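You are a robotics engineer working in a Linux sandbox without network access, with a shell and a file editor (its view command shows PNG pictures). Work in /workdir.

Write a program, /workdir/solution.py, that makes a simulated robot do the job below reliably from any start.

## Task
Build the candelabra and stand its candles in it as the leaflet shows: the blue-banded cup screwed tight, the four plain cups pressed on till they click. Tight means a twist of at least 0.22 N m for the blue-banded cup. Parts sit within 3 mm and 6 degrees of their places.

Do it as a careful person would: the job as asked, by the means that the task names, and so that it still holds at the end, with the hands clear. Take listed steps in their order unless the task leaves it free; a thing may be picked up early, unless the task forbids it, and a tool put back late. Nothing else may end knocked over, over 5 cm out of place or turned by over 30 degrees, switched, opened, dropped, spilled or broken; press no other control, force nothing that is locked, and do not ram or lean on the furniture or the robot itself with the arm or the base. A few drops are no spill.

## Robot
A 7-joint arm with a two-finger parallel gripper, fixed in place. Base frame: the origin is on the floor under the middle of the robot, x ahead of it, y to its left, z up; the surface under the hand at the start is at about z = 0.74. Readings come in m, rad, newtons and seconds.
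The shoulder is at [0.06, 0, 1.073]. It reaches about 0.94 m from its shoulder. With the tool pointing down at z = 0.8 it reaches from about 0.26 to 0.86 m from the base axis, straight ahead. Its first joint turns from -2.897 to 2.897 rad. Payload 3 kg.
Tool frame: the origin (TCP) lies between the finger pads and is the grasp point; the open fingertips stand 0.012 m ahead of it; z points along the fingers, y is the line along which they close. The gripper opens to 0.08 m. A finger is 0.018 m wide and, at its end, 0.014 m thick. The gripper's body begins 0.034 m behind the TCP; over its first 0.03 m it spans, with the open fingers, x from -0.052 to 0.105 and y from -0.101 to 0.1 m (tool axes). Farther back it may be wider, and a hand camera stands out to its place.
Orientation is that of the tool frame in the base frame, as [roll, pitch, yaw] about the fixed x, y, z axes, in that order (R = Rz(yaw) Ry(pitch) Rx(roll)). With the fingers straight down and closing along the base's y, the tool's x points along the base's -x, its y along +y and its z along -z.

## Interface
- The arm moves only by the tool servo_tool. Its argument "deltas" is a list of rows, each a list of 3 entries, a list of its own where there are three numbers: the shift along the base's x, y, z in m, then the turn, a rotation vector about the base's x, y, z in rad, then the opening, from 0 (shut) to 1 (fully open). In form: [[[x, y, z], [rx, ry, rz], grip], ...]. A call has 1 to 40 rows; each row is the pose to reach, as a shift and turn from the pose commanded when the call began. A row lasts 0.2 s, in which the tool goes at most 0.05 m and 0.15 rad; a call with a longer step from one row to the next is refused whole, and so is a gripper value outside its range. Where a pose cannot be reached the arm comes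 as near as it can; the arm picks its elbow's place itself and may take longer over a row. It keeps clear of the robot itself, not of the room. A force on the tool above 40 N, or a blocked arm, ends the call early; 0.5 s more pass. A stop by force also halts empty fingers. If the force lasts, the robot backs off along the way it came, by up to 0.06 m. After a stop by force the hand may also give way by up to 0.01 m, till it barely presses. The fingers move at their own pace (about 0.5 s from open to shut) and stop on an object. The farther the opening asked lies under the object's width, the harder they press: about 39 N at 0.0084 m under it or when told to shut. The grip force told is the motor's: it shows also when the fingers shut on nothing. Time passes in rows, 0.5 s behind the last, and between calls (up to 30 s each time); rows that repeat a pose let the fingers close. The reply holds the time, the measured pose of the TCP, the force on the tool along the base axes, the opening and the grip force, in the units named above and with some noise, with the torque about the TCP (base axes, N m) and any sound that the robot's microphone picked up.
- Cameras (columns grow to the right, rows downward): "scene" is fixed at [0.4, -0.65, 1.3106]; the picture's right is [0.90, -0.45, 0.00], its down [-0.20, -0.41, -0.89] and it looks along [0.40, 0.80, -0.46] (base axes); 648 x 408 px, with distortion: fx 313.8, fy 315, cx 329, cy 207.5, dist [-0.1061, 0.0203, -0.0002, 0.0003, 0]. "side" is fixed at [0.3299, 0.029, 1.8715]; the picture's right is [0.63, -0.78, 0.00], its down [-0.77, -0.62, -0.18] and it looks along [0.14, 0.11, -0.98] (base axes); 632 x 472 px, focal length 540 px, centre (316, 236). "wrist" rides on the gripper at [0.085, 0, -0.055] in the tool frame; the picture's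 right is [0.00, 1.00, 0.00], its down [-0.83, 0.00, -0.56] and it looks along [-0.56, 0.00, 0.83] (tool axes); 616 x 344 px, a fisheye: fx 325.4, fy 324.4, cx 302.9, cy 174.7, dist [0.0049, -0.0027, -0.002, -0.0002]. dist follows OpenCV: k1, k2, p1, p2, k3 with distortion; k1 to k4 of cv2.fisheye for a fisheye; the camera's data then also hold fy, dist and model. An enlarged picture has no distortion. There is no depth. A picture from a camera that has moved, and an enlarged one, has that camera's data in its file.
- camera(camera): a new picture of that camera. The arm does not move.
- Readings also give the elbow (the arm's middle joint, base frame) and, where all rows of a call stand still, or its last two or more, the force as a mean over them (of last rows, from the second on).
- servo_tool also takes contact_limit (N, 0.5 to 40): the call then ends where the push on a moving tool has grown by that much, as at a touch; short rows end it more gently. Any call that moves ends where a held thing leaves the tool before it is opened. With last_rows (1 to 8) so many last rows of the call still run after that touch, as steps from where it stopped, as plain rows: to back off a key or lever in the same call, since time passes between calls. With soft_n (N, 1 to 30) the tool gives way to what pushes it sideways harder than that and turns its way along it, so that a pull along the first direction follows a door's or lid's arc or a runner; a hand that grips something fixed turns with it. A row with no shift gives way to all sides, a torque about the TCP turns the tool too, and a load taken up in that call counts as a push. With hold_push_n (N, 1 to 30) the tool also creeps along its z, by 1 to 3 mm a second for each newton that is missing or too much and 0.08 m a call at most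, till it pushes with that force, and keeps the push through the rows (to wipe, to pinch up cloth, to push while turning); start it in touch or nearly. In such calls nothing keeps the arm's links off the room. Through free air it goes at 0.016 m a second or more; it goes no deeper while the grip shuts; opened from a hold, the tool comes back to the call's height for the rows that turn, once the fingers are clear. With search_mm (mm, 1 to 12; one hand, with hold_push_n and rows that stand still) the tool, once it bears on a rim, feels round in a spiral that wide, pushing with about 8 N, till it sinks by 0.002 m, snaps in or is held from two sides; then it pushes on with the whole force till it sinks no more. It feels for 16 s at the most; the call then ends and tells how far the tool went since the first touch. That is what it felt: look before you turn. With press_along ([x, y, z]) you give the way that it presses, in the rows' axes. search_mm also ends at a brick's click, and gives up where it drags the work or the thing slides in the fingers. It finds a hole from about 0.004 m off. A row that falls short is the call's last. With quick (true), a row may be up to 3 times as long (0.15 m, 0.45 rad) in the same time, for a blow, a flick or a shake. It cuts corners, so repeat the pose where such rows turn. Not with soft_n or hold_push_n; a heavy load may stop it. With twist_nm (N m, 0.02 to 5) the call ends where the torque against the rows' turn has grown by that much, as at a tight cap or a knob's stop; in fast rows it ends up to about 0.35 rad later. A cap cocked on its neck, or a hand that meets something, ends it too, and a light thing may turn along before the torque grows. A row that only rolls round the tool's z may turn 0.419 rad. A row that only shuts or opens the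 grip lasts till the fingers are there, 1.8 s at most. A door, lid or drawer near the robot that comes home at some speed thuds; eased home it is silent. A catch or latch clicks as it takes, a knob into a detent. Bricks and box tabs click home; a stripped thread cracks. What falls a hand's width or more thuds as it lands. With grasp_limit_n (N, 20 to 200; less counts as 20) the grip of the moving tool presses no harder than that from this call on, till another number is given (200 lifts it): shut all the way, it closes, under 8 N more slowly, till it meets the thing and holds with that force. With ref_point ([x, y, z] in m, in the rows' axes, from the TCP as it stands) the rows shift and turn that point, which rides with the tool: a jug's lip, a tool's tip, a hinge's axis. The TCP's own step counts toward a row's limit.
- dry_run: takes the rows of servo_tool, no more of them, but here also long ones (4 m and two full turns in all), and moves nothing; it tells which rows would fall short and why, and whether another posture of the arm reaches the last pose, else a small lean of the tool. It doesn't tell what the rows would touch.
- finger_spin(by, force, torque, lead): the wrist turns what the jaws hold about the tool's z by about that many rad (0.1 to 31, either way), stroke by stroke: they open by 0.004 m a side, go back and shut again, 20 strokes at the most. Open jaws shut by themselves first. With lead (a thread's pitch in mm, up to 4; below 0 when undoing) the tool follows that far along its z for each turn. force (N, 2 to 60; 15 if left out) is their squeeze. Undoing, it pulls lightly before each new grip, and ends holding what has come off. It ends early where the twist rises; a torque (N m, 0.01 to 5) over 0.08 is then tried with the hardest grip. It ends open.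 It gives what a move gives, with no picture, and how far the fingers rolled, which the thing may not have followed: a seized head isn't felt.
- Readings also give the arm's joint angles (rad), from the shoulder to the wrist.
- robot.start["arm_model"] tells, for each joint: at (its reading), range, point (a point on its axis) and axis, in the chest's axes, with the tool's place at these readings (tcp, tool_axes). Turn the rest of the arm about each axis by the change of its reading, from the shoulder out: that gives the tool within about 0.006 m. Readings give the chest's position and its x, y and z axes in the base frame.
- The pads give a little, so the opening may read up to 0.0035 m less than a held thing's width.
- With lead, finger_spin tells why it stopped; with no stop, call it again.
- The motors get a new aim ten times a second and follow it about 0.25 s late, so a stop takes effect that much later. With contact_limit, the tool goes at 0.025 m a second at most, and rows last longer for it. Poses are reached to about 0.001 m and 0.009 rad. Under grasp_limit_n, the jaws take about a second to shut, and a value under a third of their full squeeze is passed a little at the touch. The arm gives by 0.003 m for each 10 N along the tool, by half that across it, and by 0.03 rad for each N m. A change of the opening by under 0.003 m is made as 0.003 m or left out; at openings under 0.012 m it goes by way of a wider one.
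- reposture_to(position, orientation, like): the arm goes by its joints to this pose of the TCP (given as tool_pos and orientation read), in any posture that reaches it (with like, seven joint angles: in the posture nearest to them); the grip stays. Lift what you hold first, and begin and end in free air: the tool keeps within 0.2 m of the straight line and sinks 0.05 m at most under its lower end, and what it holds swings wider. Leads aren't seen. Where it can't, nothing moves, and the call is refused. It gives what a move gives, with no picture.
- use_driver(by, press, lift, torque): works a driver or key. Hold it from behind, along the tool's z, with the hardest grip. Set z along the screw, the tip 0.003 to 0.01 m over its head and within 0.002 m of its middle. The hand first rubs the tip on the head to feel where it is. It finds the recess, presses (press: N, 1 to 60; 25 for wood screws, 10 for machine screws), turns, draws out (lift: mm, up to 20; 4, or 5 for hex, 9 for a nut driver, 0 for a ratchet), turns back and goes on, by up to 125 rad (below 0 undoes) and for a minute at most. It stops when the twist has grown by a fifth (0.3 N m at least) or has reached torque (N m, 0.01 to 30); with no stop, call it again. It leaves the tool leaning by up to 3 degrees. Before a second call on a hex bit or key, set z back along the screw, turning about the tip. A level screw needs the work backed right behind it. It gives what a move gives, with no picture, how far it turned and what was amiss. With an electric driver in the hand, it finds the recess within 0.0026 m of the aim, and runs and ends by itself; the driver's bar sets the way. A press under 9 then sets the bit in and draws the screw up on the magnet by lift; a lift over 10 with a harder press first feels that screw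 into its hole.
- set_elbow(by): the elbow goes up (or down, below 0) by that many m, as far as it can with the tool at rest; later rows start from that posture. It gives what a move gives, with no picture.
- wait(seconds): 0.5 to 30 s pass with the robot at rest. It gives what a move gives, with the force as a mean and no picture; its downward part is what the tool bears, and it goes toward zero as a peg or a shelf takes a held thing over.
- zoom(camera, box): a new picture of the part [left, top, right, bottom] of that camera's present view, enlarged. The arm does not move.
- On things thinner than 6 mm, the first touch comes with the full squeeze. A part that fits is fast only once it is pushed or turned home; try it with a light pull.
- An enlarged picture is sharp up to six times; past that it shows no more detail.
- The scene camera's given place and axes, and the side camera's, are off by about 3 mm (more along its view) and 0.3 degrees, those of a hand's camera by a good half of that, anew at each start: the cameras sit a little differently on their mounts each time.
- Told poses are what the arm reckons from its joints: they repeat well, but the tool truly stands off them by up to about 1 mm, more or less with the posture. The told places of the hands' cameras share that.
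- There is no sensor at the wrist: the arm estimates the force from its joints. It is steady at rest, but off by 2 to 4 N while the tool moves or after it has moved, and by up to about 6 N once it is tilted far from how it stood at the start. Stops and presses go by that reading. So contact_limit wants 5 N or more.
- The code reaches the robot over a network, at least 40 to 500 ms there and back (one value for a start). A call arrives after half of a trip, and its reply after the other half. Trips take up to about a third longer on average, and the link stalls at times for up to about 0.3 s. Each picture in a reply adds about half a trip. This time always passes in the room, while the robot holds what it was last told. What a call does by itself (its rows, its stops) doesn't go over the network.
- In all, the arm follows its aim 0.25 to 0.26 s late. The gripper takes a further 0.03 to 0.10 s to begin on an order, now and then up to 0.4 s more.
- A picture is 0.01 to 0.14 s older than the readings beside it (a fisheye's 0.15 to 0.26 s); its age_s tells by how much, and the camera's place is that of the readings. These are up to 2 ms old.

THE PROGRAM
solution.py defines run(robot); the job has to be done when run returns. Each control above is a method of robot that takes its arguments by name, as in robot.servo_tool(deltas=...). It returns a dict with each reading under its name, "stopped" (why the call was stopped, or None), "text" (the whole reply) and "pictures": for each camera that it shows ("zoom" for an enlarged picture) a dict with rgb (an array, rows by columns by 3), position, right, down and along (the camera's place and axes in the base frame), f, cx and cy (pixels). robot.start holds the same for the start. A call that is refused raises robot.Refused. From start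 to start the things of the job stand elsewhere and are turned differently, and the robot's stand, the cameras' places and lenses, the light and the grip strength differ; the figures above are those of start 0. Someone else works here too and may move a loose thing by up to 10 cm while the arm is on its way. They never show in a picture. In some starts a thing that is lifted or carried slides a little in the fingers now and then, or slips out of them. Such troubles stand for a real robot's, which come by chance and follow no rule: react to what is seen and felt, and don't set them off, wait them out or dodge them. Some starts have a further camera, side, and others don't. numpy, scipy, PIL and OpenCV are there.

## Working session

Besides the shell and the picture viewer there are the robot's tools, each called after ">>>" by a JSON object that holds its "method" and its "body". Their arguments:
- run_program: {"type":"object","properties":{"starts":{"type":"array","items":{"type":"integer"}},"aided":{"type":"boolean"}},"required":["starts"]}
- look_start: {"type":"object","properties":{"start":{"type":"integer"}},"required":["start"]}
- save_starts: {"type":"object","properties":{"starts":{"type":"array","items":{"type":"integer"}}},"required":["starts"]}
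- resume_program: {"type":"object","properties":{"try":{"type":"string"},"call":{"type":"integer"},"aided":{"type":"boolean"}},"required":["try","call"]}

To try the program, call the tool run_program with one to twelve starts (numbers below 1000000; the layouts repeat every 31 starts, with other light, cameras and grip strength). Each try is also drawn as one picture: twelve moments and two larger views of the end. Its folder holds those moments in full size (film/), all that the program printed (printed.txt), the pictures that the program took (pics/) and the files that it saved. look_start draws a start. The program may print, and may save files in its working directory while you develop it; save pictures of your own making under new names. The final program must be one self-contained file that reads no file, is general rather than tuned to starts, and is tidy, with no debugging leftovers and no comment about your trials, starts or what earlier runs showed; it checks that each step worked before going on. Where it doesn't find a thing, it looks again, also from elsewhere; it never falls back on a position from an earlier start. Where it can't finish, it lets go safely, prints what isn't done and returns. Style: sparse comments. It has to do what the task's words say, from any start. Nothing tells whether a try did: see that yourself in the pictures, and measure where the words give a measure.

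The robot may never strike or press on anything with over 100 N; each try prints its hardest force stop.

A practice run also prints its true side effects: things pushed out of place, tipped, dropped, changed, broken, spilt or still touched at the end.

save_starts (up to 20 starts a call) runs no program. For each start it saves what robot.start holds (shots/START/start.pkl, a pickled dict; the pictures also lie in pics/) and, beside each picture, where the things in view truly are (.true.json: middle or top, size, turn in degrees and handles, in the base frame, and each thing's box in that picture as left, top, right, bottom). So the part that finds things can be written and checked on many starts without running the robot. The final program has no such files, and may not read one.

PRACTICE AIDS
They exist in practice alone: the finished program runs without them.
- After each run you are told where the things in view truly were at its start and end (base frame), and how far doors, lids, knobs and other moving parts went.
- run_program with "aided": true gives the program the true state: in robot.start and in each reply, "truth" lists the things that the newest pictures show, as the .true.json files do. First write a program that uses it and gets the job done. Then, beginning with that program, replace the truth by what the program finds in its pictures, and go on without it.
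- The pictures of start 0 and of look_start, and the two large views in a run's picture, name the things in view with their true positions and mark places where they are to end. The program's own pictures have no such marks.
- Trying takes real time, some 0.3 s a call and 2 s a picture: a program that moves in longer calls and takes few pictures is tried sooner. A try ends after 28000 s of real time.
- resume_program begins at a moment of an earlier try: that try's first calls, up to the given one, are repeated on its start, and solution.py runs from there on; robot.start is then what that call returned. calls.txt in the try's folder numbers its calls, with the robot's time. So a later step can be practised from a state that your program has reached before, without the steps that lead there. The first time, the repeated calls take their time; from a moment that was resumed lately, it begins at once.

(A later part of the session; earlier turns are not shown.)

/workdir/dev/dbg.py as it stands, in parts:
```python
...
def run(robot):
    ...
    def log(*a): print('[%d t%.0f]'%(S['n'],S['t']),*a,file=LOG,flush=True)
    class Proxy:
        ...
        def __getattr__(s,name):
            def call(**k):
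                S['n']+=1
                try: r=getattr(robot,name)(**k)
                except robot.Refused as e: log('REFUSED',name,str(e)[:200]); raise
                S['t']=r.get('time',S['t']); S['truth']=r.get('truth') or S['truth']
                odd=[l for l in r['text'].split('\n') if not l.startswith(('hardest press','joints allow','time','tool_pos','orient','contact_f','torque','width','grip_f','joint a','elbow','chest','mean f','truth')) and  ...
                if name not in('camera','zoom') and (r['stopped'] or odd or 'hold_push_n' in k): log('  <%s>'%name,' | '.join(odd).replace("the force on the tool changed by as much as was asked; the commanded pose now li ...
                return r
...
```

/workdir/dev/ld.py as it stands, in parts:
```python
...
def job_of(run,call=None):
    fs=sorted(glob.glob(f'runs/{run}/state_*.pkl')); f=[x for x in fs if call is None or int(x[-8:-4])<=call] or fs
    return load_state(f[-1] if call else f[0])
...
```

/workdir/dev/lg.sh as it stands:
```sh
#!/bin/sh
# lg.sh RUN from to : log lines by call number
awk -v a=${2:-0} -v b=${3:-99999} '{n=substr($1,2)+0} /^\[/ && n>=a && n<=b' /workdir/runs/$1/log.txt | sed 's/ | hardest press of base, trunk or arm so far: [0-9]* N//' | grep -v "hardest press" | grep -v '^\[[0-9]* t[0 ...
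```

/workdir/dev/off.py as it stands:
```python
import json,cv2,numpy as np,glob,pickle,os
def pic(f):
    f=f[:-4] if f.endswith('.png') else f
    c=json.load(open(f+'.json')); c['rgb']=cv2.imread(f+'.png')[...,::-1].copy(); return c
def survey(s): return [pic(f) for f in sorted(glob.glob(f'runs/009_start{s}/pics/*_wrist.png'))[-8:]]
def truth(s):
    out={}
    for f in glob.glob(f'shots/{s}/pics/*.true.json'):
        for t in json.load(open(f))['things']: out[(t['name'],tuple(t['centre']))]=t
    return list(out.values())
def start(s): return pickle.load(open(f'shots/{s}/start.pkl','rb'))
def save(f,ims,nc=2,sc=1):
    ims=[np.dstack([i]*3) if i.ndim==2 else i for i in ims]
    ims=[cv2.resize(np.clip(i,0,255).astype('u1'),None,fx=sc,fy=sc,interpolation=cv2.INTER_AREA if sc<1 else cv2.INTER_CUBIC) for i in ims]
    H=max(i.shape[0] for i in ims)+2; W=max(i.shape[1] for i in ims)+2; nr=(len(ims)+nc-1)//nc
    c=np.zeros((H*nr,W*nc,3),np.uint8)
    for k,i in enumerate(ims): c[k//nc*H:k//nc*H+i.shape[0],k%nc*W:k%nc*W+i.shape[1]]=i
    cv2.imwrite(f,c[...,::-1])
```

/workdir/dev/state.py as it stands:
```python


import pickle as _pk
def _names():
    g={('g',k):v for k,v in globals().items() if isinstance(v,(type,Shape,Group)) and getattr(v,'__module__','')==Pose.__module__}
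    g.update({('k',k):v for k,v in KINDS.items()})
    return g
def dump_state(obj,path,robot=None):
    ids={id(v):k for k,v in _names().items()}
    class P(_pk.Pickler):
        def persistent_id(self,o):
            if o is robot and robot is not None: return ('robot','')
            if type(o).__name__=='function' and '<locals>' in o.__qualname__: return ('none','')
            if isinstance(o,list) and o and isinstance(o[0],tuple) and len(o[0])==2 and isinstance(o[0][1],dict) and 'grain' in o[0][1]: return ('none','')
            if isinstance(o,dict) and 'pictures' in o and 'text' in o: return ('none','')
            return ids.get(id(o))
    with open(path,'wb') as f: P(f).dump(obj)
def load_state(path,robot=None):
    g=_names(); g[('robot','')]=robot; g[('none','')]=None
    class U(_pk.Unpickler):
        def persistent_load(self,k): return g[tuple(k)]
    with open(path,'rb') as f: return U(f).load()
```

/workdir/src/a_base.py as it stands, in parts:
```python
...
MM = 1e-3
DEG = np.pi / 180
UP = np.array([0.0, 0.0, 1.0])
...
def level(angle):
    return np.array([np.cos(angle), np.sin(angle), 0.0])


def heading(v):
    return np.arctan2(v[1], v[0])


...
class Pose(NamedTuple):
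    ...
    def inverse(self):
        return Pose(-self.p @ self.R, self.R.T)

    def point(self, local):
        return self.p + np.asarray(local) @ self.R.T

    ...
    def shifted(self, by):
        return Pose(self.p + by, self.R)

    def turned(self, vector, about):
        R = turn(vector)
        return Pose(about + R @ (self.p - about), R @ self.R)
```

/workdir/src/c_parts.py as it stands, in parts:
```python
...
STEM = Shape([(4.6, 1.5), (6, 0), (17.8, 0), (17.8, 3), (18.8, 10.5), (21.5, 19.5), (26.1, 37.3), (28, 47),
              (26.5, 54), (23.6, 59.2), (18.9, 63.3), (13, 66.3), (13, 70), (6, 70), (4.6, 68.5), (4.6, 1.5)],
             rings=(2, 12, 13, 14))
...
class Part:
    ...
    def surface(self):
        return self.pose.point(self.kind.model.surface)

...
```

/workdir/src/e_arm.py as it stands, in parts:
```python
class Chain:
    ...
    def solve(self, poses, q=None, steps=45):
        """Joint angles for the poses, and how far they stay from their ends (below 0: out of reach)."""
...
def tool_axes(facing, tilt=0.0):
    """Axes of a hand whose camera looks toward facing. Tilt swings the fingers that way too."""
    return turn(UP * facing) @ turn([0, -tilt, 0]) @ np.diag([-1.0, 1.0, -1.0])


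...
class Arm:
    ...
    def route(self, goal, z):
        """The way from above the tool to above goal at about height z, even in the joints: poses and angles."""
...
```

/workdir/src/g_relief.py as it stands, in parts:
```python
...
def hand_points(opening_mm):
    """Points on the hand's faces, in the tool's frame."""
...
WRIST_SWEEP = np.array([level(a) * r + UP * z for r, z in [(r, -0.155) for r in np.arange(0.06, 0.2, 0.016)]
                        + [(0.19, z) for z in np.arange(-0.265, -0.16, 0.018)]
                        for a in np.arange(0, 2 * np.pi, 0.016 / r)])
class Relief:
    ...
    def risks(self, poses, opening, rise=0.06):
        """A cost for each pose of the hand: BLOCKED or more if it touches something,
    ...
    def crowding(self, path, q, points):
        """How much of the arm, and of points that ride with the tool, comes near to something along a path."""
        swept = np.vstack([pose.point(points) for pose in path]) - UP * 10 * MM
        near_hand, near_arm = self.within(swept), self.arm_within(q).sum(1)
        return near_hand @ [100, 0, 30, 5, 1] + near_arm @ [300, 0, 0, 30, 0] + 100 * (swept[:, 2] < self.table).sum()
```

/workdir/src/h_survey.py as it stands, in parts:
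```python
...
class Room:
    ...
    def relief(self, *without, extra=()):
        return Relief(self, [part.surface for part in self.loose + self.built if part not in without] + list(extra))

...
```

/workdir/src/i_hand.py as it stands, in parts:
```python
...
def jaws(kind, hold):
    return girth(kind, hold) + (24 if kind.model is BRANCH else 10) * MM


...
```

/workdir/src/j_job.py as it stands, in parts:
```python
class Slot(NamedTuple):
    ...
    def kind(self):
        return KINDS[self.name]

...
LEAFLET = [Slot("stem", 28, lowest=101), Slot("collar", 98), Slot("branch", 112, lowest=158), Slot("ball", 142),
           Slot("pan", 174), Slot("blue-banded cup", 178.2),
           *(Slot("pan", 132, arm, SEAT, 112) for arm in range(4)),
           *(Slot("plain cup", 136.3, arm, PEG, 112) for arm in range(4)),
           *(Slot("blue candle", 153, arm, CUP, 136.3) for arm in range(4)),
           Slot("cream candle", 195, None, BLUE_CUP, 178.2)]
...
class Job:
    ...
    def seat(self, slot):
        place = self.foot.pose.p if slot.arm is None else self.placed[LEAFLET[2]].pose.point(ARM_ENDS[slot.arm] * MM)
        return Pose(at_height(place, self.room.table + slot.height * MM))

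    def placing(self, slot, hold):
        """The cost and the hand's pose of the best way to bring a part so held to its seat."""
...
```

```bash
cd /workdir && W=330 dev/lg.sh 030_start4 60 310 | head -70
```

```text
[147 t289] SURVEY table 0.7416 {'foot': 1, 'pan': 5, 'stem': 1, 'branch': 1, 'plain cup': 4, 'blue-banded cup': 1, 'ball': 1, 'collar': 1, 'blue candle': 4, 'cream candle': 1} cpu 88
[152 t304] == done get_ready table 739.8 real 221 cpu 89
[155 t312] sight plain cup 0.94 (485.6 416.6 13.0) lean 87.3@-131 [-0.6  0.9 -0.6]
[158 t320] shut w29.6
[158 t320] GRASP plain cup (470.0 398.8 16.5) f49 t-0 w29.6 26N q [ 1.   0.6 -0.2  2.1  0.3  0.4 -0.3]
[162 t329] review 0.95 d [-0.1  0.4 -1. ] turn [-0.  -0.6 -0.7] w29.6
[164 t334] RELEASE (508.8 144.8 17.1) f39 t-0 part (527.2 160.3 13.9) lean 87.6@-140 w29.6 q [ 0.7  0.5 -0.3  2.4  0.5  0.3 -0.7]
[169 t347] sight plain cup 0.92 (549.1 512.5 12.9) lean 87.3@-42 [-0.5  0.9 -0.4]
[172 t360] shut w36.7
[172 t360] GRASP plain cup (563.0 500.0 17.7) f48 t-0 w36.7 26N q [ 1.   1.  -0.3  1.5  0.3  0.8 -0.2]
[176 t370] review 0.86 d [-0.1 -0.7  0.4] turn [-1.1  0.  -0. ] w36.6
[178 t376] RELEASE (807.5 1.0 17.7) f10 t0 part (804.5 19.0 13.2) lean 87.6@-80 w36.6 q [ 0.3  1.1 -0.4  1.2  0.5  0.9 -0.4]
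[183 t388] sight ball 0.87 (494.3 236.9 0.6) lean 0.4@11 [-0.6  1.2  0.3]
[186 t396] shut w35.5
[186 t396] GRASP ball (494.6 237.0 20.2) f15 t-0 w35.5 26N q [ 0.9  0.5 -0.3  2.3  0.5  0.3 -0.1]
[189 t402] review 0.84 d [-1.1  0.1 -0.4] turn [-0.1 -2.2  0. ] w35.5
[191 t407] RELEASE (452.3 207.7 20.5) f25 t-2 part (452.6 207.9 0.8) lean 0.0@105 w35.5 q [ 0.9  0.5 -0.3  2.5  0.5  0.3 -0.3]
[193 t410] == done make_room table 739.8 real 270 cpu 103
[196 t419] sight stem 0.89 (722.4 -90.2 -0.2) lean 0.4@-157 [-0.2  1.1 -0.2]
[199 t427] shut w53.0
[199 t427] GRASP stem (723.5 -88.5 47.3) f45 t-39 w53.0 26N q [ 0.3  1.2 -0.6  1.1  0.1  1.4 -0.8]
[201 t437]   <servo_tool> stops so far: 1, the hardest at 42 N | stopped in row 31: the force on the tool passed its limit at 42 N (the readings are from after the stop); the commanded pose is now the measured one F [ 7.2 -0.4 -2.1] z189.1 w53.0 
[202 t446]   <servo_tool> stops so far: 1, the hardest at 42 N F [-0.2 -0.3 -2.6] z436.9 w53.0 
[203 t453]   <servo_tool> stops so far: 1, the hardest at 42 N F [ 2.  -1.2 -1.3] z102.7 w53.0 
[203 t453] PRINT stem in the middle: the arm met something on its way
[203 t453] RECOVER (1,) w53.0 (722.2 -90.1 102.7) f45 t-39
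[204 t454]   <wait> stops so far: 1, the hardest at 42 N F [ 2.  -1.3 -1.3] z102.8 w53.0 
[205 t457]   <servo_tool> stops so far: 1, the hardest at 42 N F [ 2.4 -2.1 -3.7] z142.4 w53.0 
[206 t459]   <servo_tool> stops so far: 1, the hardest at 42 N F [-0.2 -1.6 -3.2] z103.5 w53.0 
[207 t461]   <servo_tool> stops so far: 1, the hardest at 42 N F [ 0.6 -0.7 -2. ] z57.8 w53.0 
[208 t464]   <servo_tool> stops so far: 1, the hardest at 42 N F [ 1.4  0.1 -1.5] z47.8 w53.0 
[208 t464] RELEASE (721.5 -50.8 47.8) f41 t-39 part (720.1 -51.8 -0.5) lean 0.3@-90 w53.0 q [ 0.3  1.2 -0.5  1.   0.   1.5 -0.7]
[209 t465]   <servo_tool> stops so far: 1, the hardest at 42 N F [1.3 0.1 0.1] z47.9 w66.1 
[210 t467]   <servo_tool> stops so far: 1, the hardest at 42 N F [ 2.3 -0.9 -2.2] z102.7 w66.1 
[211 t471]   <servo_tool> stops so far: 1, the hardest at 42 N F [ 1.6 -0.3 -2.9] z419.2 w66.1 
[212 t473]   <reposture_to> stops so far: 1, the hardest at 42 N F [ 1.5 -1.7 -1.9] z456.4 w66.1 
[213 t474]   <wait> stops so far: 1, the hardest at 42 N F [ 1.6 -1.6 -2. ] z456.6 w66.1 
[214 t474] follow_foot 0.8402778 [0. 0. 0.]
[215 t476]   <servo_tool> stops so far: 1, the hardest at 42 N F [ 1.6 -1.5 -2. ] z456.5 w80.0 
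[216 t479]   <reposture_to> stops so far: 1, the hardest at 42 N F [ 0.2 -0.4 -2.4] z466.8 w80.0 
[217 t480]   <wait> stops so far: 1, the hardest at 42 N F [ 0.2 -0.4 -2.3] z466.7 w80.0 
[219 t483]   <reposture_to> stops so far: 1, the hardest at 42 N F [-0.1  0.4 -1.5] z466.8 w80.0 
[220 t485]   <wait> stops so far: 1, the hardest at 42 N F [-0.1  0.3 -1.5] z466.8 w80.0 
[222 t487]   <reposture_to> stops so far: 1, the hardest at 42 N F [ 2.1 -3.2 -1.1] z466.8 w80.0 
[223 t488]   <wait> stops so far: 1, the hardest at 42 N F [ 2.5 -2.6 -1.3] z467.0 w80.0 
[225 t490]   <reposture_to> stops so far: 1, the hardest at 42 N F [ 1.3 -0.6 -2.2] z466.9 w80.0 
[226 t491]   <wait> stops so far: 1, the hardest at 42 N F [ 1.2 -0.6 -2.1] z466.5 w80.0 
[228 t494]   <reposture_to> stops so far: 1, the hardest at 42 N F [ 2.4 -0.5 -3.3] z466.6 w80.0 
[229 t495]   <wait> stops so far: 1, the hardest at 42 N F [ 1.7 -1.  -2. ] z467.2 w80.0 
[231 t497]   <reposture_to> stops so far: 1, the hardest at 42 N F [ 3.6 -0.5 -0.7] z466.4 w80.0 
[232 t498]   <wait> stops so far: 1, the hardest at 42 N F [3.  0.5 0. ] z466.6 w80.0 
[234 t501]   <reposture_to> stops so far: 1, the hardest at 42 N F [ 1.2 -1.2 -2.4] z465.9 w80.0 
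[235 t502]   <wait> stops so far: 1, the hardest at 42 N F [ 1.2 -1.2 -2.4] z466.1 w80.0 
[237 t504]   <reposture_to> stops so far: 1, the hardest at 42 N F [ 4.   0.4 -2.1] z467.1 w80.0 
[238 t506]   <wait> stops so far: 1, the hardest at 42 N F [ 3.8  0.1 -2. ] z466.2 w80.0 
[240 t509]   <reposture_to> stops so far: 1, the hardest at 42 N F [ 1.6 -2.  -1.2] z466.9 w80.0 
[241 t510]   <wait> stops so far: 1, the hardest at 42 N F [ 1.6 -1.9 -1.2] z466.8 w80.0 
[243 t513]   <reposture_to> stops so far: 1, the hardest at 42 N F [ 2.1 -1.7 -2. ] z466.6 w80.0 
[244 t515]   <wait> stops so far: 1, the hardest at 42 N F [ 1.9 -1.8 -2. ] z466.5 w80.0 
[246 t517]   <reposture_to> stops so far: 1, the hardest at 42 N F [ 2.7 -0.9 -0.6] z466.1 w80.0 
[247 t518]   <wait> stops so far: 1, the hardest at 42 N F [ 2.6 -0.8 -0.7] z466.1 w80.0 
[249 t522]   <reposture_to> stops so far: 1, the hardest at 42 N F [ 1.4 -2.1 -0.7] z466.5 w80.0 
[250 t523]   <wait> stops so far: 1, the hardest at 42 N F [ 1.5 -2.2 -0.8] z466.5 w80.0 
[252 t531]   <reposture_to> stops so far: 1, the hardest at 42 N F [ 2.3  0.2 -1.5] z467.1 w80.0 
[253 t532]   <wait> stops so far: 1, the hardest at 42 N F [ 2.2  0.2 -1.5] z467.0 w80.0 
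[255 t534]   <reposture_to> stops so far: 1, the hardest at 42 N F [ 1.8  1.  -2.6] z467.0 w80.0 
[256 t536]   <wait> stops so far: 1, the hardest at 42 N F [ 1.4  1.5 -2.7] z466.2 w80.0 
[258 t538]   <reposture_to> stops so far: 1, the hardest at 42 N F [ 2.2  1.5 -2.5] z466.7 w80.0 
[259 t540]   <wait> stops so far: 1, the hardest at 42 N F [ 2.2  1.6 -2.4] z466.6 w80.0 
[261 t542]   <reposture_to> stops so far: 1, the hardest at 42 N F [ 1.8  0.8 -0.4] z466.5 w80.0 
```

```bash
cd /workdir && cat > dev/lg.sh <<'E'
#!/bin/sh
# lg.sh RUN from to : log lines by call number
awk -v a=${2:-0} -v b=${3:-99999} '{n=substr($1,2)+0} /^\[/ && n>=a && n<=b' /workdir/runs/$1/log.txt | grep -v "> stops so far: [0-9]*, the hardest at [0-9]* N F " | sed 's/ | hardest press of base, trunk or arm so far: [0-9]* N//; s/stops so far: [0-9]*, the hardest at [0-9]* N | //' | grep -v "hardest press" | grep -v '^\[[0-9]* t[0-9]*\]     ' | cut -c1-${W:-210}
E
sed -i "s/('hardest press','joints allow'/('stops so far','hardest press','joints allow'/" dev/dbg.py
W=250 dev/lg.sh 030_start4 290 860 | grep -v "review\|sight\|shut w" | head -70; grep -n "^20[0-3]\b" runs/030_start4/calls.txt | cut -c1-300; ls runs/030_start4 runs/030_start4/film | head -60 | tr '\n' ' '
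```

```text
[290 t595] SURVEY table 0.7398 {'pan': 5, 'stem': 1, 'branch': 1, 'collar': 1, 'plain cup': 4, 'ball': 1, 'blue-banded cup': 1, 'blue candle': 4, 'cream candle': 1} cpu 121
[296 t612] GRASP stem (720.1 -51.0 48.5) f45 t-39 w52.4 26N q [ 0.1  1.1 -0.   1.1 -0.4  1.5 -0.6]
[298 t622]   <servo_tool> stopped in row 29: the force on the tool passed its limit at 40 N (the readings are from after the stop); the commanded pose is now the measured one F [ 1.7 -0.6 -1.9] z189.3 w51.8 
[300 t638] PRINT stem in the middle: the arm met something on its way
[300 t638] RECOVER (2,) w51.0 (719.8 -50.6 103.3) f45 t-39
[305 t649] RELEASE (728.6 -58.7 49.0) f60 t-39 part (727.5 -60.4 0.7) lean 0.2@29 w51.0 q [ 0.1  1.  -0.1  1.3 -0.5  1.3 -0.7]
[311 t661] follow_foot 0.7369578 [0. 0. 0.]
[396 t799] SURVEY table 0.7398 {'pan': 5, 'stem': 1, 'branch': 1, 'plain cup': 4, 'ball': 1, 'collar': 1, 'blue-banded cup': 1, 'blue candle': 4, 'cream candle': 1} cpu 142
[402 t815] GRASP stem (729.7 -59.1 49.1) f45 t-39 w53.3 26N q [ 0.1  1.1 -0.1  1.  -0.4  1.5 -0.6]
[404 t825]   <servo_tool> stopped in row 30: the force on the tool passed its limit at 40 N (the readings are from after the stop); the commanded pose is now the measured one F [2.  0.  1.3] z190.0 w53.3 
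[406 t840] PRINT stem in the middle: the arm met something on its way
[406 t840] RECOVER (3,) w53.3 (729.5 -59.6 103.6) f45 t-39
[411 t851]   <servo_tool> stopped in row 8: touch F [ 1.7 -0.1  0.4] z49.1 w53.3 
[411 t851] RELEASE (729.5 -58.7 49.1) f60 t-39 part (728.3 -60.0 0.8) lean 0.5@-50 w53.3 q [ 0.1  1.  -0.1  1.2 -0.5  1.3 -0.8]
[417 t862] follow_foot 0.7437648 [0. 0. 0.]
[502 t1000] SURVEY table 0.7398 {'pan': 5, 'stem': 1, 'branch': 1, 'plain cup': 4, 'blue-banded cup': 1, 'collar': 1, 'ball': 1, 'blue candle': 4, 'cream candle': 1} cpu 164
[508 t1018] GRASP stem (729.4 -58.0 47.9) f45 t-39 w51.8 26N q [ 0.1  1.1 -0.1  1.  -0.4  1.5 -0.6]
[510 t1028] TWISTED True [ 0.7  1.2  0.   0.6 -0.4  2.3 -0.5] [ 0.7  1.3  0.   0.7 -0.3  1.9 -0.5] [ 0.8  1.3 -0.1  0.7 -0.2  1.9 -0.5] -1.00 [0 0 0 0 0] [0 0 0 0 0]
[514 t1036]   <servo_tool> out of reach, approached as far as the arm can: row 5 (row 5: the arm is stretched; short by 0.019 m and 0.0 rad) | stops so far: 3, the hardest at 42 N F [ 0.  -0.7 -3.5] z320.6 w51.8 [ 0.8  1.  -0.2  0.5 -0.2  2.2 -0.6]
[514 t1036] PRINT stem in the middle: a pose was out of reach
[514 t1036] RECOVER (4,) w51.8 (576.5 395.6 320.6) f70 t-39
[519 t1049] RELEASE (728.4 -58.2 48.2) f60 t-39 part (727.4 -60.0 -0.1) lean 0.2@71 w50.9 q [ 0.2  1.  -0.2  1.3 -0.4  1.3 -0.8]
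[525 t1060] follow_foot 0.77962476 [0. 0. 0.]
[619 t1209] SURVEY table 0.7398 {'pan': 5, 'stem': 1, 'branch': 1, 'plain cup': 4, 'ball': 1, 'collar': 1, 'blue-banded cup': 1, 'blue candle': 4, 'cream candle': 1} cpu 187
[625 t1226] GRASP stem (729.4 -58.9 47.6) f45 t-39 w51.8 26N q [ 0.1  1.1 -0.1  1.  -0.4  1.5 -0.6]
[627 t1237]   <servo_tool> stopped in row 32: the force on the tool passed its limit at 40 N (the readings are from after the stop); the commanded pose is now the measured one F [ 3.   2.7 -1.7] z183.5 w51.8 
[629 t1253] PRINT stem in the middle: the arm met something on its way
[629 t1253] RECOVER (5,) w50.2 (728.7 -60.4 102.6) f45 t-39
[634 t1265] RELEASE (728.7 -58.3 48.4) f60 t-39 part (727.7 -60.0 0.1) lean 0.1@16 w50.2 q [ 0.1  1.  -0.1  1.3 -0.5  1.3 -0.8]
[640 t1276] follow_foot 0.7574151 [0. 0. 0.]
[722 t1405] SURVEY table 0.7398 {'pan': 5, 'stem': 1, 'branch': 1, 'plain cup': 4, 'collar': 1, 'ball': 1, 'blue-banded cup': 1, 'blue candle': 4, 'cream candle': 1} cpu 208
[728 t1422] GRASP stem (728.9 -59.0 48.5) f45 t-39 w53.2 26N q [ 0.1  1.1 -0.1  1.  -0.4  1.5 -0.6]
[730 t1432]   <servo_tool> stopped in row 30: the force on the tool passed its limit at 40 N (the readings are from after the stop); the commanded pose is now the measured one F [0.3 2.1 1.2] z188.8 w52.6 
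[732 t1447] PRINT stem in the middle: the arm met something on its way
[732 t1447] RECOVER (6,) w52.6 (730.0 -60.5 103.9) f45 t-39
[737 t1458] RELEASE (733.3 -61.7 49.1) f60 t-40 part (732.3 -63.6 0.8) lean 0.3@87 w52.6 q [ 0.1  1.  -0.1  1.2 -0.5  1.3 -0.8]
[743 t1469] follow_foot 0.8333333 [0. 0. 0.]
[828 t1606] SURVEY table 0.7398 {'pan': 5, 'stem': 1, 'branch': 1, 'plain cup': 4, 'collar': 1, 'ball': 1, 'blue-banded cup': 1, 'blue candle': 4, 'cream candle': 1} cpu 229
[834 t1623] GRASP stem (732.4 -65.9 48.7) f-60 t-39 w49.6 26N q [-0.2  1.1 -0.1  1.1  0.5  1.5  0.6]
[838 t1631] seat 1.00 (578.4 353.0 27.8) lean 0.0@0 [ 0.5 -2.   0. ]
[839 t1635] lower from (578.1 353.2 194.9) lean 0.0@-93
[842 t1648] lowered True 23.9 (577.6 353.0 51.7) lean 0.0@-78 F [ 0.1  0.2 -2. ]
[842 t1648] RELEASE (578.2 351.2 100.6) f-67 t-39 part (577.6 353.0 51.7) lean 0.0@-78 w49.6 q [0.3 0.6 0.1 1.9 0.9 0.8 0.9]
[847 t1658] == done fit stem in the middle  real 845 cpu 233
[853 t1674] GRASP collar (426.0 309.7 16.4) f-60 t-39 w30.4 26N q [0.5 0.5 0.1 2.3 1.2 0.7 0.5]
[857 t1680] seat 0.97 (578.6 353.0 97.8) lean 0.0@0 [0.2 0.1 0. ]
[858 t1684] lower from (578.5 353.4 194.7) lean 0.0@138
200:200 429.3 s servo_tool
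201:201 437.1 s servo_tool
202:202 446.0 s servo_tool
203:203 453.0 s servo_tool
runs/030_start4: calls.txt film film.png fits log.txt pics printed.txt solution.py state_0152.pkl state_0193.pkl state_0847.pkl state_0866.pkl state_0884.pkl state_0902.pkl state_0920.pkl state_0948.pkl state_1055.pkl state_1074.pkl state_1096.pkl state_1115.pkl state_1153.pkl state_1208.pkl state_1250.pkl state_1303.pkl state_1322.pkl state_1341.pkl state_1362.pkl state_1380.pkl state_1399.pkl  runs/030_start4/film: 00_0s.png 01_69s.png 02_128s.png 03_298s.png 04_471s.png 05_815s.png 06_1012s.png 07_1389s.png 08_1709s.png 09_2340s.png 10_2754s.png 11_3076s.png 
```

View /workdir/runs/030_start4/film.png

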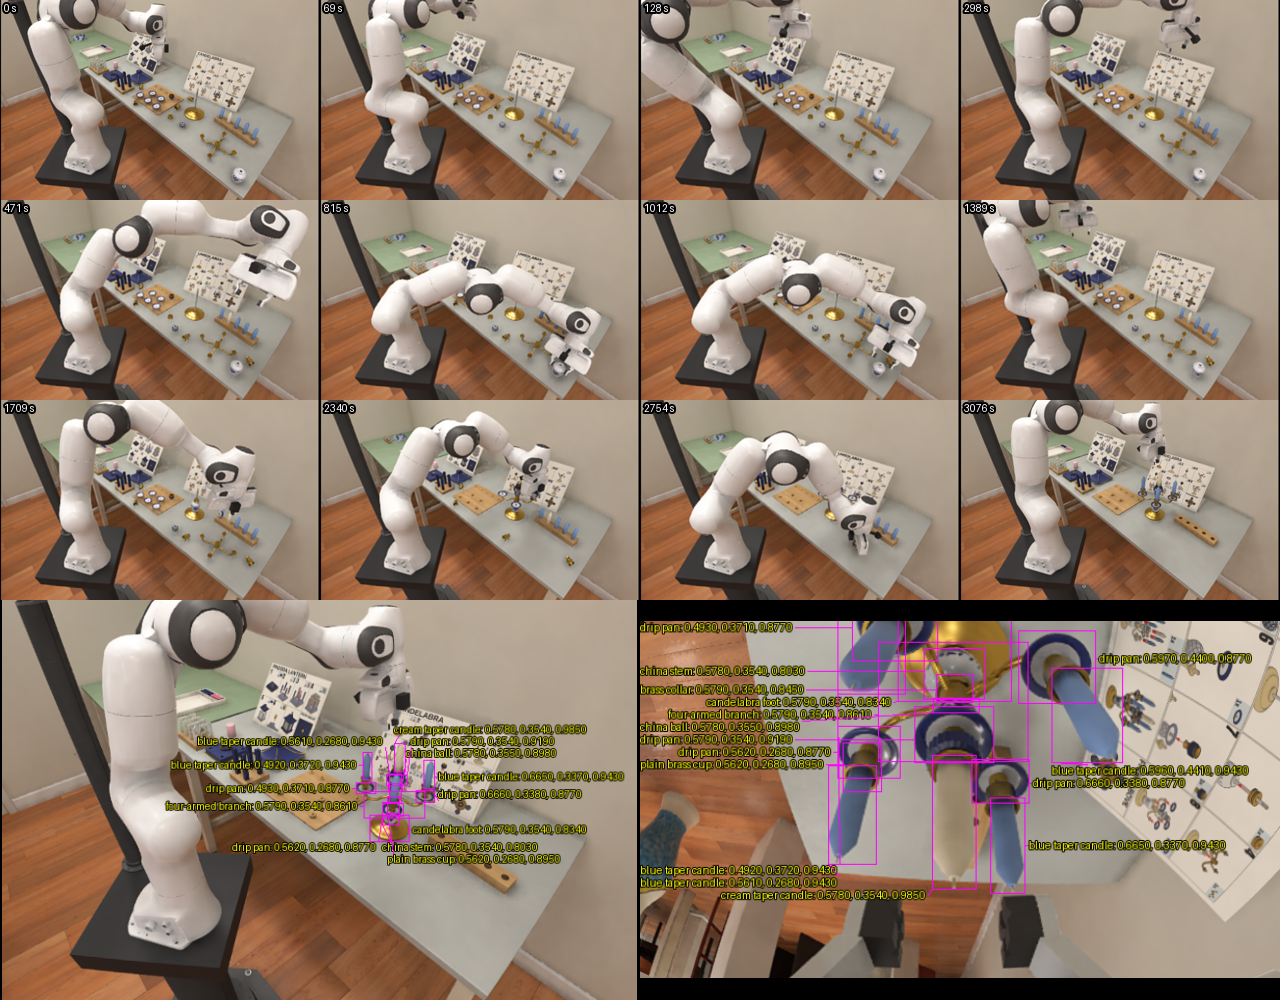

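```bash
cd /workdir && cat dev/ld.py dev/state.py | head -70; ls runs/030_start4/fits | head -8
```

```text
import sys,time; sys.path.insert(0,'dev')
from off import *
exec(''.join(open(f).read() for f in sorted(glob.glob('src/*.py'))))
np.set_printoptions(precision=2,suppress=True,linewidth=170)
def rig(s):
    class Rb: start=start(s); Refused=ValueError
    arm=Arm(Rb); return arm,Camera(arm)
def load(run,s):
    d=pickle.load(open(f'runs/{run}_start{s}/sv.pkl','rb')); arm,cam=rig(s); base=arm.robot.start['pictures']['wrist']; vs=[]
    cam.mount=Pose(*d['mount'])
    for rgb,c,t in d['views']:
        arm.pose=Pose(*t); told=arm.pose@cam.MOUNT; cam.errors=[]
        vs.append(cam.view(dict(base,rgb=rgb,position=told.p,right=told.R[:,0],down=told.R[:,1],along=told.R[:,2])))
    return arm,cam,vs
def col(H): return cv2.applyColorMap((np.sqrt(np.clip(H,0,.32)/.32)*255).astype('u1'),cv2.COLORMAP_TURBO)[...,::-1]
def replay(run,s):
    arm,cam=rig(s); fs=sorted(glob.glob(f'runs/{run}_start{s}/pics/*.png'))
    def view(f):
        p=pic(f); told=Pose(np.array(p['position']),np.array([p[k] for k in('right','down','along')]).T)
        arm.pose=told@cam.MOUNT.inverse(); cam.errors=[]; return cam.view(p)
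    zs=[f for f in fs if 'zoom' in f]; ws=[f for f in fs if 'wrist' in f][1:]
    it=iter(zs[:2]); cam.close=lambda *a:view(next(it)); cam.calibrate()
    return arm,cam,[view(f) for f in ws],[view(f) for f in zs[2:]]
def overlay(v,model,pose,sc=1,im=None,c=(255,0,0)):
    im=cv2.resize(np.clip(v.rgb,0,255).astype('u1'),None,fx=sc,fy=sc) if im is None else im
    X=v.outline(model,pose,1.5*MM)[0]
    for a,b in zip(*v.project(X)): cv2.circle(im,(int((a+.5)*sc),int((b+.5)*sc)),0,c,-1)
    return im
def text(im,t,y=12): cv2.putText(im,t,(2,y),0,.4,(0,0,0),2); cv2.putText(im,t,(2,y),0,.4,(0,255,0),1); return im
def shots(run):
    calls=[int(l.split()[0]) for l in open(f'runs/{run}/calls.txt') if l.split()[-1] in('zoom','camera')]
    fs=sorted([f for f in glob.glob(f'runs/{run}/pics/*.png') if not os.path.basename(f).startswith('000')],key=lambda f:int(os.path.basename(f).split('_')[0]))
    assert len(calls)==len(fs),(len(calls),len(fs)); return dict(zip(calls,fs))
exec(open('dev/state.py').read())
def job_of(run,call=None):
    fs=sorted(glob.glob(f'runs/{run}/state_*.pkl')); f=[x for x in fs if call is None or int(x[-8:-4])<=call] or fs
    return load_state(f[-1] if call else f[0])
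def view_of(job,f,width=None):
    p=pic(f); cam=job.camera; told=Pose(np.array(p['position']),np.array([p[k] for k in('right','down','along')]).T)
    e=np.median(cam.errors,axis=0); job.arm.pose=Pose(told.p+e[:3],turn(e[3:])@told.R)@cam.MOUNT.inverse()
    if width: job.arm.width=width
    return cam.view(p)


import pickle as _pk
def _names():
    g={('g',k):v for k,v in globals().items() if isinstance(v,(type,Shape,Group)) and getattr(v,'__module__','')==Pose.__module__}
    g.update({('k',k):v for k,v in KINDS.items()})
    return g
def dump_state(obj,path,robot=None):
    ids={id(v):k for k,v in _names().items()}
    class P(_pk.Pickler):
        def persistent_id(self,o):
            if o is robot and robot is not None: return ('robot','')
            if type(o).__name__=='function' and '<locals>' in o.__qualname__: return ('none','')
            if isinstance(o,list) and o and isinstance(o[0],tuple) and len(o[0])==2 and isinstance(o[0][1],dict) and 'grain' in o[0][1]: return ('none','')
            if isinstance(o,dict) and 'pictures' in o and 'text' in o: return ('none','')
            return ids.get(id(o))
    with open(path,'wb') as f: P(f).dump(obj)
def load_state(path,robot=None):
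    g=_names(); g[('robot','')]=robot; g[('none','')]=None
    class U(_pk.Unpickler):
        def persistent_load(self,k): return g[tuple(k)]
    with open(path,'rb') as f: return U(f).load()
0147_map.png
0155_sight.jpg
0162_review.jpg
0169_sight.jpg
0176_review.jpg
0183_sight.jpg
0189_review.jpg
0196_sight.jpg
```

View /workdir/runs/030_start4/fits/0147_map.png

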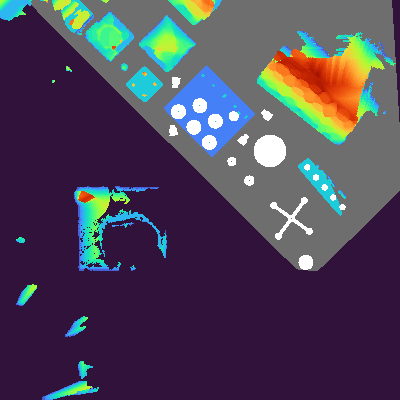

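```bash
cd /workdir && cat src/f_room.py; cat dev/fake.py
```

```text
def disc(radius):
    size = 2 * int(round(radius)) + 1
    return cv2.getStructuringElement(cv2.MORPH_ELLIPSE, (size, size))


def grown(mask, by):
    return cv2.dilate(mask.astype(np.uint8), disc(by)) > 0


def large_patches(mask, area):
    _, labels, stats, _ = cv2.connectedComponentsWithStats(mask.astype(np.uint8), connectivity=4)
    return mask & (stats[:, cv2.CC_STAT_AREA] >= area)[labels]


def roughness(view):
    smooth = cv2.GaussianBlur(view.contrast, (0, 0), 0.8)
    return np.sqrt(sum((cv2.Sobel(smooth, -1, *d) ** 2).sum(2) for d in ((1, 0), (0, 1)))) / 8


def table_tone(views):
    """The most common tone of the smooth and light parts of the pictures."""
    tones = np.vstack([cv2.blur(v.tones, (5, 5))[(roughness(v) < 0.01) & (v.rgb[..., 1] > 90)][::7] for v in views])
    counts, *edges = np.histogram2d(*tones[:, :2].T, bins=np.arange(-0.5, 0.5, 0.005))
    peak = np.unravel_index(ndimage.gaussian_filter(counts, 1.5).argmax(), counts.shape)
    near = np.linalg.norm(tones[:, :2] - edges[0][list(peak)], axis=1) < 0.02
    return np.median(tones[near], axis=0)


def materials(view, tone):
    """Masks of what a picture shows, by its tones against the table's."""
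    red, yellow, light = (view.tones - tone).transpose(2, 0, 1)
    brass = yellow - 0.9 * red > 0.27
    grey = (np.abs(red) < 0.06) & (np.abs(yellow) < 0.08) & (light < 0.3) & (light > -0.9)
    rough = roughness(view)
    table = large_patches(~grown(~grey | (rough > max(0.011, 3 * np.percentile(rough, 15))), 2), 3500)
    plain = grey & (rough < 0.028)
    table = grey & grown(ndimage.binary_dilation(table, iterations=9, mask=plain), 2)
    brown = ~brass & (red > 0.13) & (yellow > 0.17)
    brown = large_patches(grown(~grown(~brown, 2), 2), 500)
    return dict(brass=brass, plain=plain, table=table, wood=brown & (red < yellow), ground=table | brown)


class Plan:
    """What pictures from above show of each place of a level grid, at any height."""
    CELL, CELLS, SPREAD, SIZE = 4 * MM, 520, 1.7, 900

    def __init__(self, views, middle):
        self.corner = middle[:2] - self.CELL * self.CELLS / 2
        self.tone, self.sheets = table_tone(views), []
        slopes = np.linspace(-self.SPREAD, self.SPREAD, self.SIZE)
        rays = np.stack([*np.meshgrid(slopes, slopes), np.full((self.SIZE,) * 2, -1.0)], -1)
        for view in views:
            u, v = (a.astype(np.float32) for a in view.project(view.eye + rays))
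            rows, cols = view.rgb.shape[:2]
            seen = view.shows(view.eye + view.ray(*np.meshgrid(np.arange(0.0, cols, 4), np.arange(0.0, rows, 4))))
            seen = cv2.resize(cv2.erode(seen.astype(np.uint8), disc(1)), (cols, rows)) > 0
            sheet = {name: cv2.remap((mask & seen).astype(np.uint8), u, v, cv2.INTER_NEAREST)
                     for name, mask in dict(materials(view, self.tone), seen=seen).items()}
            grey = lookup(view.contrast, u, v)[..., 2]
            grain = cv2.GaussianBlur(grey, (0, 0), 1.5) - cv2.GaussianBlur(grey, (0, 0), 5)
            sheet["grain"] = sheet["seen"] * grain / np.sqrt(cv2.GaussianBlur(grain ** 2, (0, 0), 6) + 1e-3)
            self.sheets.append((view.eye, sheet))

    def layers(self, name, z):
        for eye, sheet in self.sheets:
            scale = (self.SIZE - 1) / (2 * self.SPREAD * (eye[2] - z))
            mapping = np.c_[np.eye(2) * scale * self.CELL, (self.corner - eye[:2]) * scale + (self.SIZE - 1) / 2]
            yield cv2.warpAffine(sheet[name], mapping, (self.CELLS,) * 2, flags=cv2.WARP_INVERSE_MAP)

    def votes(self, name, z):
        return sum(self.layers(name, z))

    def share(self, name, z):
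        return self.votes(name, z) / np.maximum(self.votes("seen", z), 2)

    def heights(self, table):
        """How high things reach over each place: up to where the ground shows behind them or,
        for broad things with a pattern, up to the level at which the pictures agree."""
        levels = np.arange(4, 320, 6) * MM
        top, solid, agreement = np.zeros((self.CELLS,) * 2), True, []
        for h in levels:
            seen, ground = self.votes("seen", table + h), self.votes("ground", table + h)
            solid = (solid | (h < 35 * MM)) & (seen >= 2) & (ground == 0)
            top[solid] = h
            grains = list(self.layers("grain", table + h))
            pairs = np.maximum(seen * (seen - np.float32(1)), 6)
            agreement.append((sum(grains) ** 2 - sum(g * g for g in grains)) / pairs * (ground <= seen // 3))
        agreement = ndimage.gaussian_filter(np.array(agreement), (1, 2.5, 2.5))
        sure = large_patches(agreement.max(0) > 0.2, 400)
        surface = ndimage.median_filter(levels[agreement.argmax(0)], 5)
        distance, nearest = ndimage.distance_transform_edt(~sure, return_indices=True)
        broad = grown(~grown(top == 0, 9), 14)
        ceiling = surface[tuple(nearest)] + 15 * MM + 2 * distance * self.CELL
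        top = np.where(broad, np.minimum(top, ceiling), top)
        top *= ndimage.binary_opening(top > 0, np.ones((2, 2))) | (top > 80 * MM)
        return np.maximum(top, surface * (sure & grown(broad, 10) & (surface > 80 * MM)))

    def table_level(self, guess, views):
        """The table's height, from the broad brass foot that stands on it."""
        levels = guess + np.arange(-0.08, 0.08, 0.004)
        z = levels[np.argmax([(self.share("brass", z) ** 4).sum() for z in levels])]
        depth = ndimage.distance_transform_edt(grown(self.share("brass", z) > 0.5, 1))
        place = self.place(np.unravel_index(cv2.blur(depth, (5, 5)).argmax(), depth.shape))
        fit = refine(views, FOOT, Pose(at_height(place, z - 10 * MM)), freedom(np.eye(3) * 10 * MM), 8 * MM)
        return fit.pose.p[2]

    def table_top(self, z):
        bare = large_patches(self.share("table", z) > 0.5, 500) & (self.votes("seen", z) > 2)
        top = np.zeros(bare.shape, np.uint8)
        if not bare.any():
            raise Trouble("the table was not seen")
        return cv2.fillConvexPoly(top, cv2.convexHull(cv2.findNonZero(bare.astype(np.uint8))), 1) > 0

    def boards(self, z):
        """Wooden holders, with the places that their parts hide."""
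        wood = large_patches(grown(~grown(self.share("wood", z) < 0.5, 1), 1), 60)
        outlines, _ = cv2.findContours(wood.astype(np.uint8), cv2.RETR_EXTERNAL, cv2.CHAIN_APPROX_SIMPLE)
        filled = np.zeros(wood.shape, np.uint8)
        for outline in outlines:
            cv2.fillConvexPoly(filled, cv2.convexHull(outline), 1)
        return (filled > 0) & (self.share("table", z) < 0.5)

    def place(self, cell):
        return np.r_[self.corner + np.array(cell[::-1]) * self.CELL, 0]

    def distances(self, point):
        x, y = (self.corner - point[:2])[:, None] + np.arange(self.CELLS) * self.CELL
        return np.hypot(x, y[:, None])

    def cells(self, points):
        index = np.clip(np.round((points[..., :2] - self.corner) / self.CELL).astype(int), 0, self.CELLS - 1)
        return index[..., 1], index[..., 0]

    def spot(self, cell):
        mask = np.zeros((self.CELLS,) * 2, bool)
        mask[cell] = True
        return mask

    def at(self, image, points):
        return image[self.cells(points)]
exec(open('dev/ld.py').read()); exec(open('dev/state.py').read())
class Fake:
    Refused=KeyError
    def __init__(s,st):
        s.start=st; s.ch=Chain(st); s.q=np.array(st['joint angles']); s.w=.08; s.t=0; s.calls=0
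        s.pose=Pose(np.array(st['tool_pos']),Rotation.from_euler('xyz',st['orientation']).as_matrix()); s.shut=False
    def reply(s,text=''):
        s.calls+=1
        return {'tool_pos':s.pose.p,'orientation':Rotation.from_matrix(s.pose.R).as_euler('xyz'),'width':s.w,'joint angles':s.q,'stopped':None,'text':text}
    def servo_tool(s,deltas,**o):
        p0=s.pose; last=p0; text='click' if 'hold_push_n' in o else ''
        for d,r,g in deltas:
            p=Pose(p0.p+d,turn(r)@p0.R)
            assert np.linalg.norm(p.p-last.p)<.05 and np.linalg.norm(turn_between(last.R,p.R))<.15
            last=p; s.t+=.2
        for d,r,g in deltas[::-4][::-1]:
            p=Pose(p0.p+d,turn(r)@p0.R); q,sl=s.ch.solve([p],s.q,14); s.q=q[0]
            if np.linalg.norm(s.ch.forward(q)[0][0]-p.p)>.004: print('   !! unreachable',p.p,s.q)
        s.pose=last; s.w=g*.08 or (s.w if s.shut else girth(s.kind,s.last["g"].hold)); s.shut=not g; return s.reply(text)
    def reposture_to(s,position,orientation,like):
        print('{repost}',end=' '); s.pose=Pose(np.array(position),Rotation.from_euler('xyz',orientation).as_matrix()); s.q=np.array(like)
    def wait(s,seconds): return s.reply()
    def finger_spin(s,**k): return s.reply('rose to the torque')
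for S in map(int,sys.argv[1:]):
    t0=time.time(); rb=Fake(start(S)); job=Job(rb); room=load_state(f'dev/cache/room_{S}.pkl'); room.arm,room.camera=job.arm,job.camera
    job.room=job.hand.room=room; hand=job.hand
    job.foot=[p for p in room.loose if p.kind.name=='foot'][0]; room.loose.remove(job.foot); room.built=[job.foot]
    job.arm.rise_to(1.15)
    hand.sight=lambda part,*a:part.pose; hand.review=lambda:None; job.camera.close=lambda *a:None
    locate=lambda v,m,poses,*a:Match(poses[0],1)
    def desc(p): return '(%d,%d,%d) f%d t%d'%(*(p.p*1e3-[0,0,740]),heading(-p.R[:,0])/DEG,np.arcsin(-p.R[2,0])/DEG)
    g0=hand.grasp; r0=hand.release; b0=hand.best_grip; p0=job.placing; last={}
    def bg(*a): last['g']=b0(*a); return last['g']
    def grasp(part,*a):
        rb.span=None; rb.kind=part.kind; rb.last=last; g0(part,*a); print('%-7s lean%3d'%(part.kind.name[:7],part.pose.lean/DEG),desc(job.arm.pose),'c%.0f'%last['g'].cost,end=' -> ')
    def release(*a): print(desc(job.arm.pose),'[%.0fs]'%(time.time()-t0)); return r0(*a)
    hand.grasp=grasp; hand.release=release; hand.best_grip=bg
    c0=Relief.crowding; t1=hand.travel; cs=[]
    def crowding(self,*a): cs.append(c0(self,*a)); return cs[-1]
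    def travel(goal,*a):
        cs.clear(); t1(goal,*a)
        if min(cs): print('{crowd %d}'%min(cs),end=' ')
    Relief.crowding=crowding; hand.travel=travel
    print('== start',S)
    try:
        job.make_room(0)
        for slot in LEAFLET: job.fit(slot,0)
    except Trouble as e: print('TROUBLE',e)
    Relief.crowding=c0
    print('sim %.0f calls %d'%(rb.t,rb.calls))
    if os.environ.get('DBG'):
        ims=[]
        for p in room.loose:
            if p.kind.name.endswith('cup'):
                G=grips(p,ANY_TILT); rel=room.relief(p); R=rel.risks([g.pose for g in G],[g.opening for g in G]); print(p.kind.name,p.pose.p,p.pose.axis); print(R.reshape(-1,3).round().T)
                for i in np.argsort(R)[:4]:
                    g=G[i]; im=col(np.maximum(rel.top,0)).copy(); H=g.pose.point(hand_points(round(g.opening/MM))); c=rel.cells(H); bad=H[:,2]<rel.maps[0][c]
                    im[rel.cells(p.surface)]=(200,200,200); low=H[:,2]<.775; im[c[0][low],c[1][low]]=(255,255,255); im[c[0][bad],c[1][bad]]=(255,0,0)
                    r,k=rel.cells(p.centre); ims.append(cv2.resize(im[r-65:r+65,k-65:k+65][::-1],None,fx=3,fy=3,interpolation=0))
        if ims: save('pics/plan.png',ims,4)
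```

```bash
cd /workdir && cat > dev/t10.py <<'E'
exec(open('dev/ld.py').read())
job=job_of('030_start4',193); arm,hand,room=job.arm,job.hand,job.room
stem=[p for p in room.loose if p.kind.name=='stem'][0]; room.loose.remove(stem)
arm.pose=Pose(np.array([.7235,-.0885,.74+.1023]),tool_axes(45*DEG,-39*DEG)); arm.q=arm.chain.solve([arm.pose],np.array([0.3,1.2,-0.6,1.1,0.1,1.4,-0.8]))[0][0]; arm.width=.053
hand.part=stem; hand.hold=arm.pose.shifted(-UP*.055).inverse()@stem.pose
slot=LEAFLET[0]; seat=job.seat(slot)
outward=heading(seat.p-arm.chain.shoulder)
poses=[seat.turned(UP*(outward+a*DEG),seat.p)@hand.hold.inverse() for a in range(0,360,15)]
short=max(0,room.table+slot.lowest*MM-poses[0].p[2]); rel=room.relief(job.foot)
risk=hand.risks(rel,[p.shifted(UP*short) for p in poses],jaws(slot.kind,hand.hold),slot.depth+.045-short)
for p,r in zip(poses,risk): print('f%.0f:%.1f'%(heading(-p.R[:,0])/DEG,r),end=' ')
cost,pose=job.placing(slot,hand.hold); print(); print(pose.p,heading(-pose.R[:,0])/DEG)
above=pose.shifted(UP*(slot.depth+.04)+level(heading(-pose.R[:,0]))*.045)
rel=room.relief()
points=np.vstack([hand_points(53)[::3],WRIST_SWEEP,hand.hold.point(STEM.surface[::7])])
base=above.p[2]
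for z in np.arange(base,room.table+.5,.04):
    path,q=arm.route(above,z); print('%.3f'%z,rel.crowding(path,q,points),len(path),[ (p.p*1e3-[0,0,740]).round() for p in path[::len(path)//6]])
E
python dev/t10.py
```

```text
f80:0.4 f95:0.5 f110:0.7 f125:0.8 f140:1.0 f155:1.1 f170:1.3 f-175:1.5 f-160:4.8 f-145:7.6 f-130:6.0 f-115:1.7 f-100:1.5 f-85:1.4 f-70:1.2 f-55:1.1 f-40:0.9 f-25:0.7 f-10:0.6 f5:0.4 f20:6.2 f35:10.3 f50:6.3 f65:0.2 
[0.58 0.36 0.81] 64.83393742613836
1.016 46131 28 [array([724., -89., 276.]), array([725., -38., 276.]), array([717.,  63., 275.]), array([694., 162., 275.]), array([656., 255., 275.]), array([604., 341., 276.]), array([571., 370., 250.])]
1.056 33653 31 [array([723., -89., 316.]), array([720., -12., 315.]), array([696., 112., 315.]), array([649., 226., 315.]), array([581., 327., 315.]), array([557., 357., 277.]), array([552., 337., 181.])]
1.096 24477 30 [array([723., -89., 356.]), array([721., -12., 355.]), array([696., 112., 354.]), array([649., 226., 355.]), array([581., 327., 355.]), array([557., 357., 297.])]
1.136 20439 31 [array([723., -89., 354.]), array([695., -59., 396.]), array([686.,  68., 395.]), array([652., 190., 395.]), array([594., 303., 395.]), array([554., 362., 360.]), array([552., 337., 181.])]
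1.176 19884 34 [array([723., -89., 341.]), array([694., -85., 436.]), array([683.,  43., 435.]), array([646., 163., 434.]), array([587., 271., 435.]), array([525., 345., 436.]), array([553., 349., 278.])]
1.216 19406 38 [array([723., -89., 316.]), array([675., -82., 454.]), array([656.,  22., 475.]), array([611., 167., 474.]), array([534., 292., 475.]), array([530., 341., 393.]), array([553., 341., 212.])]
```

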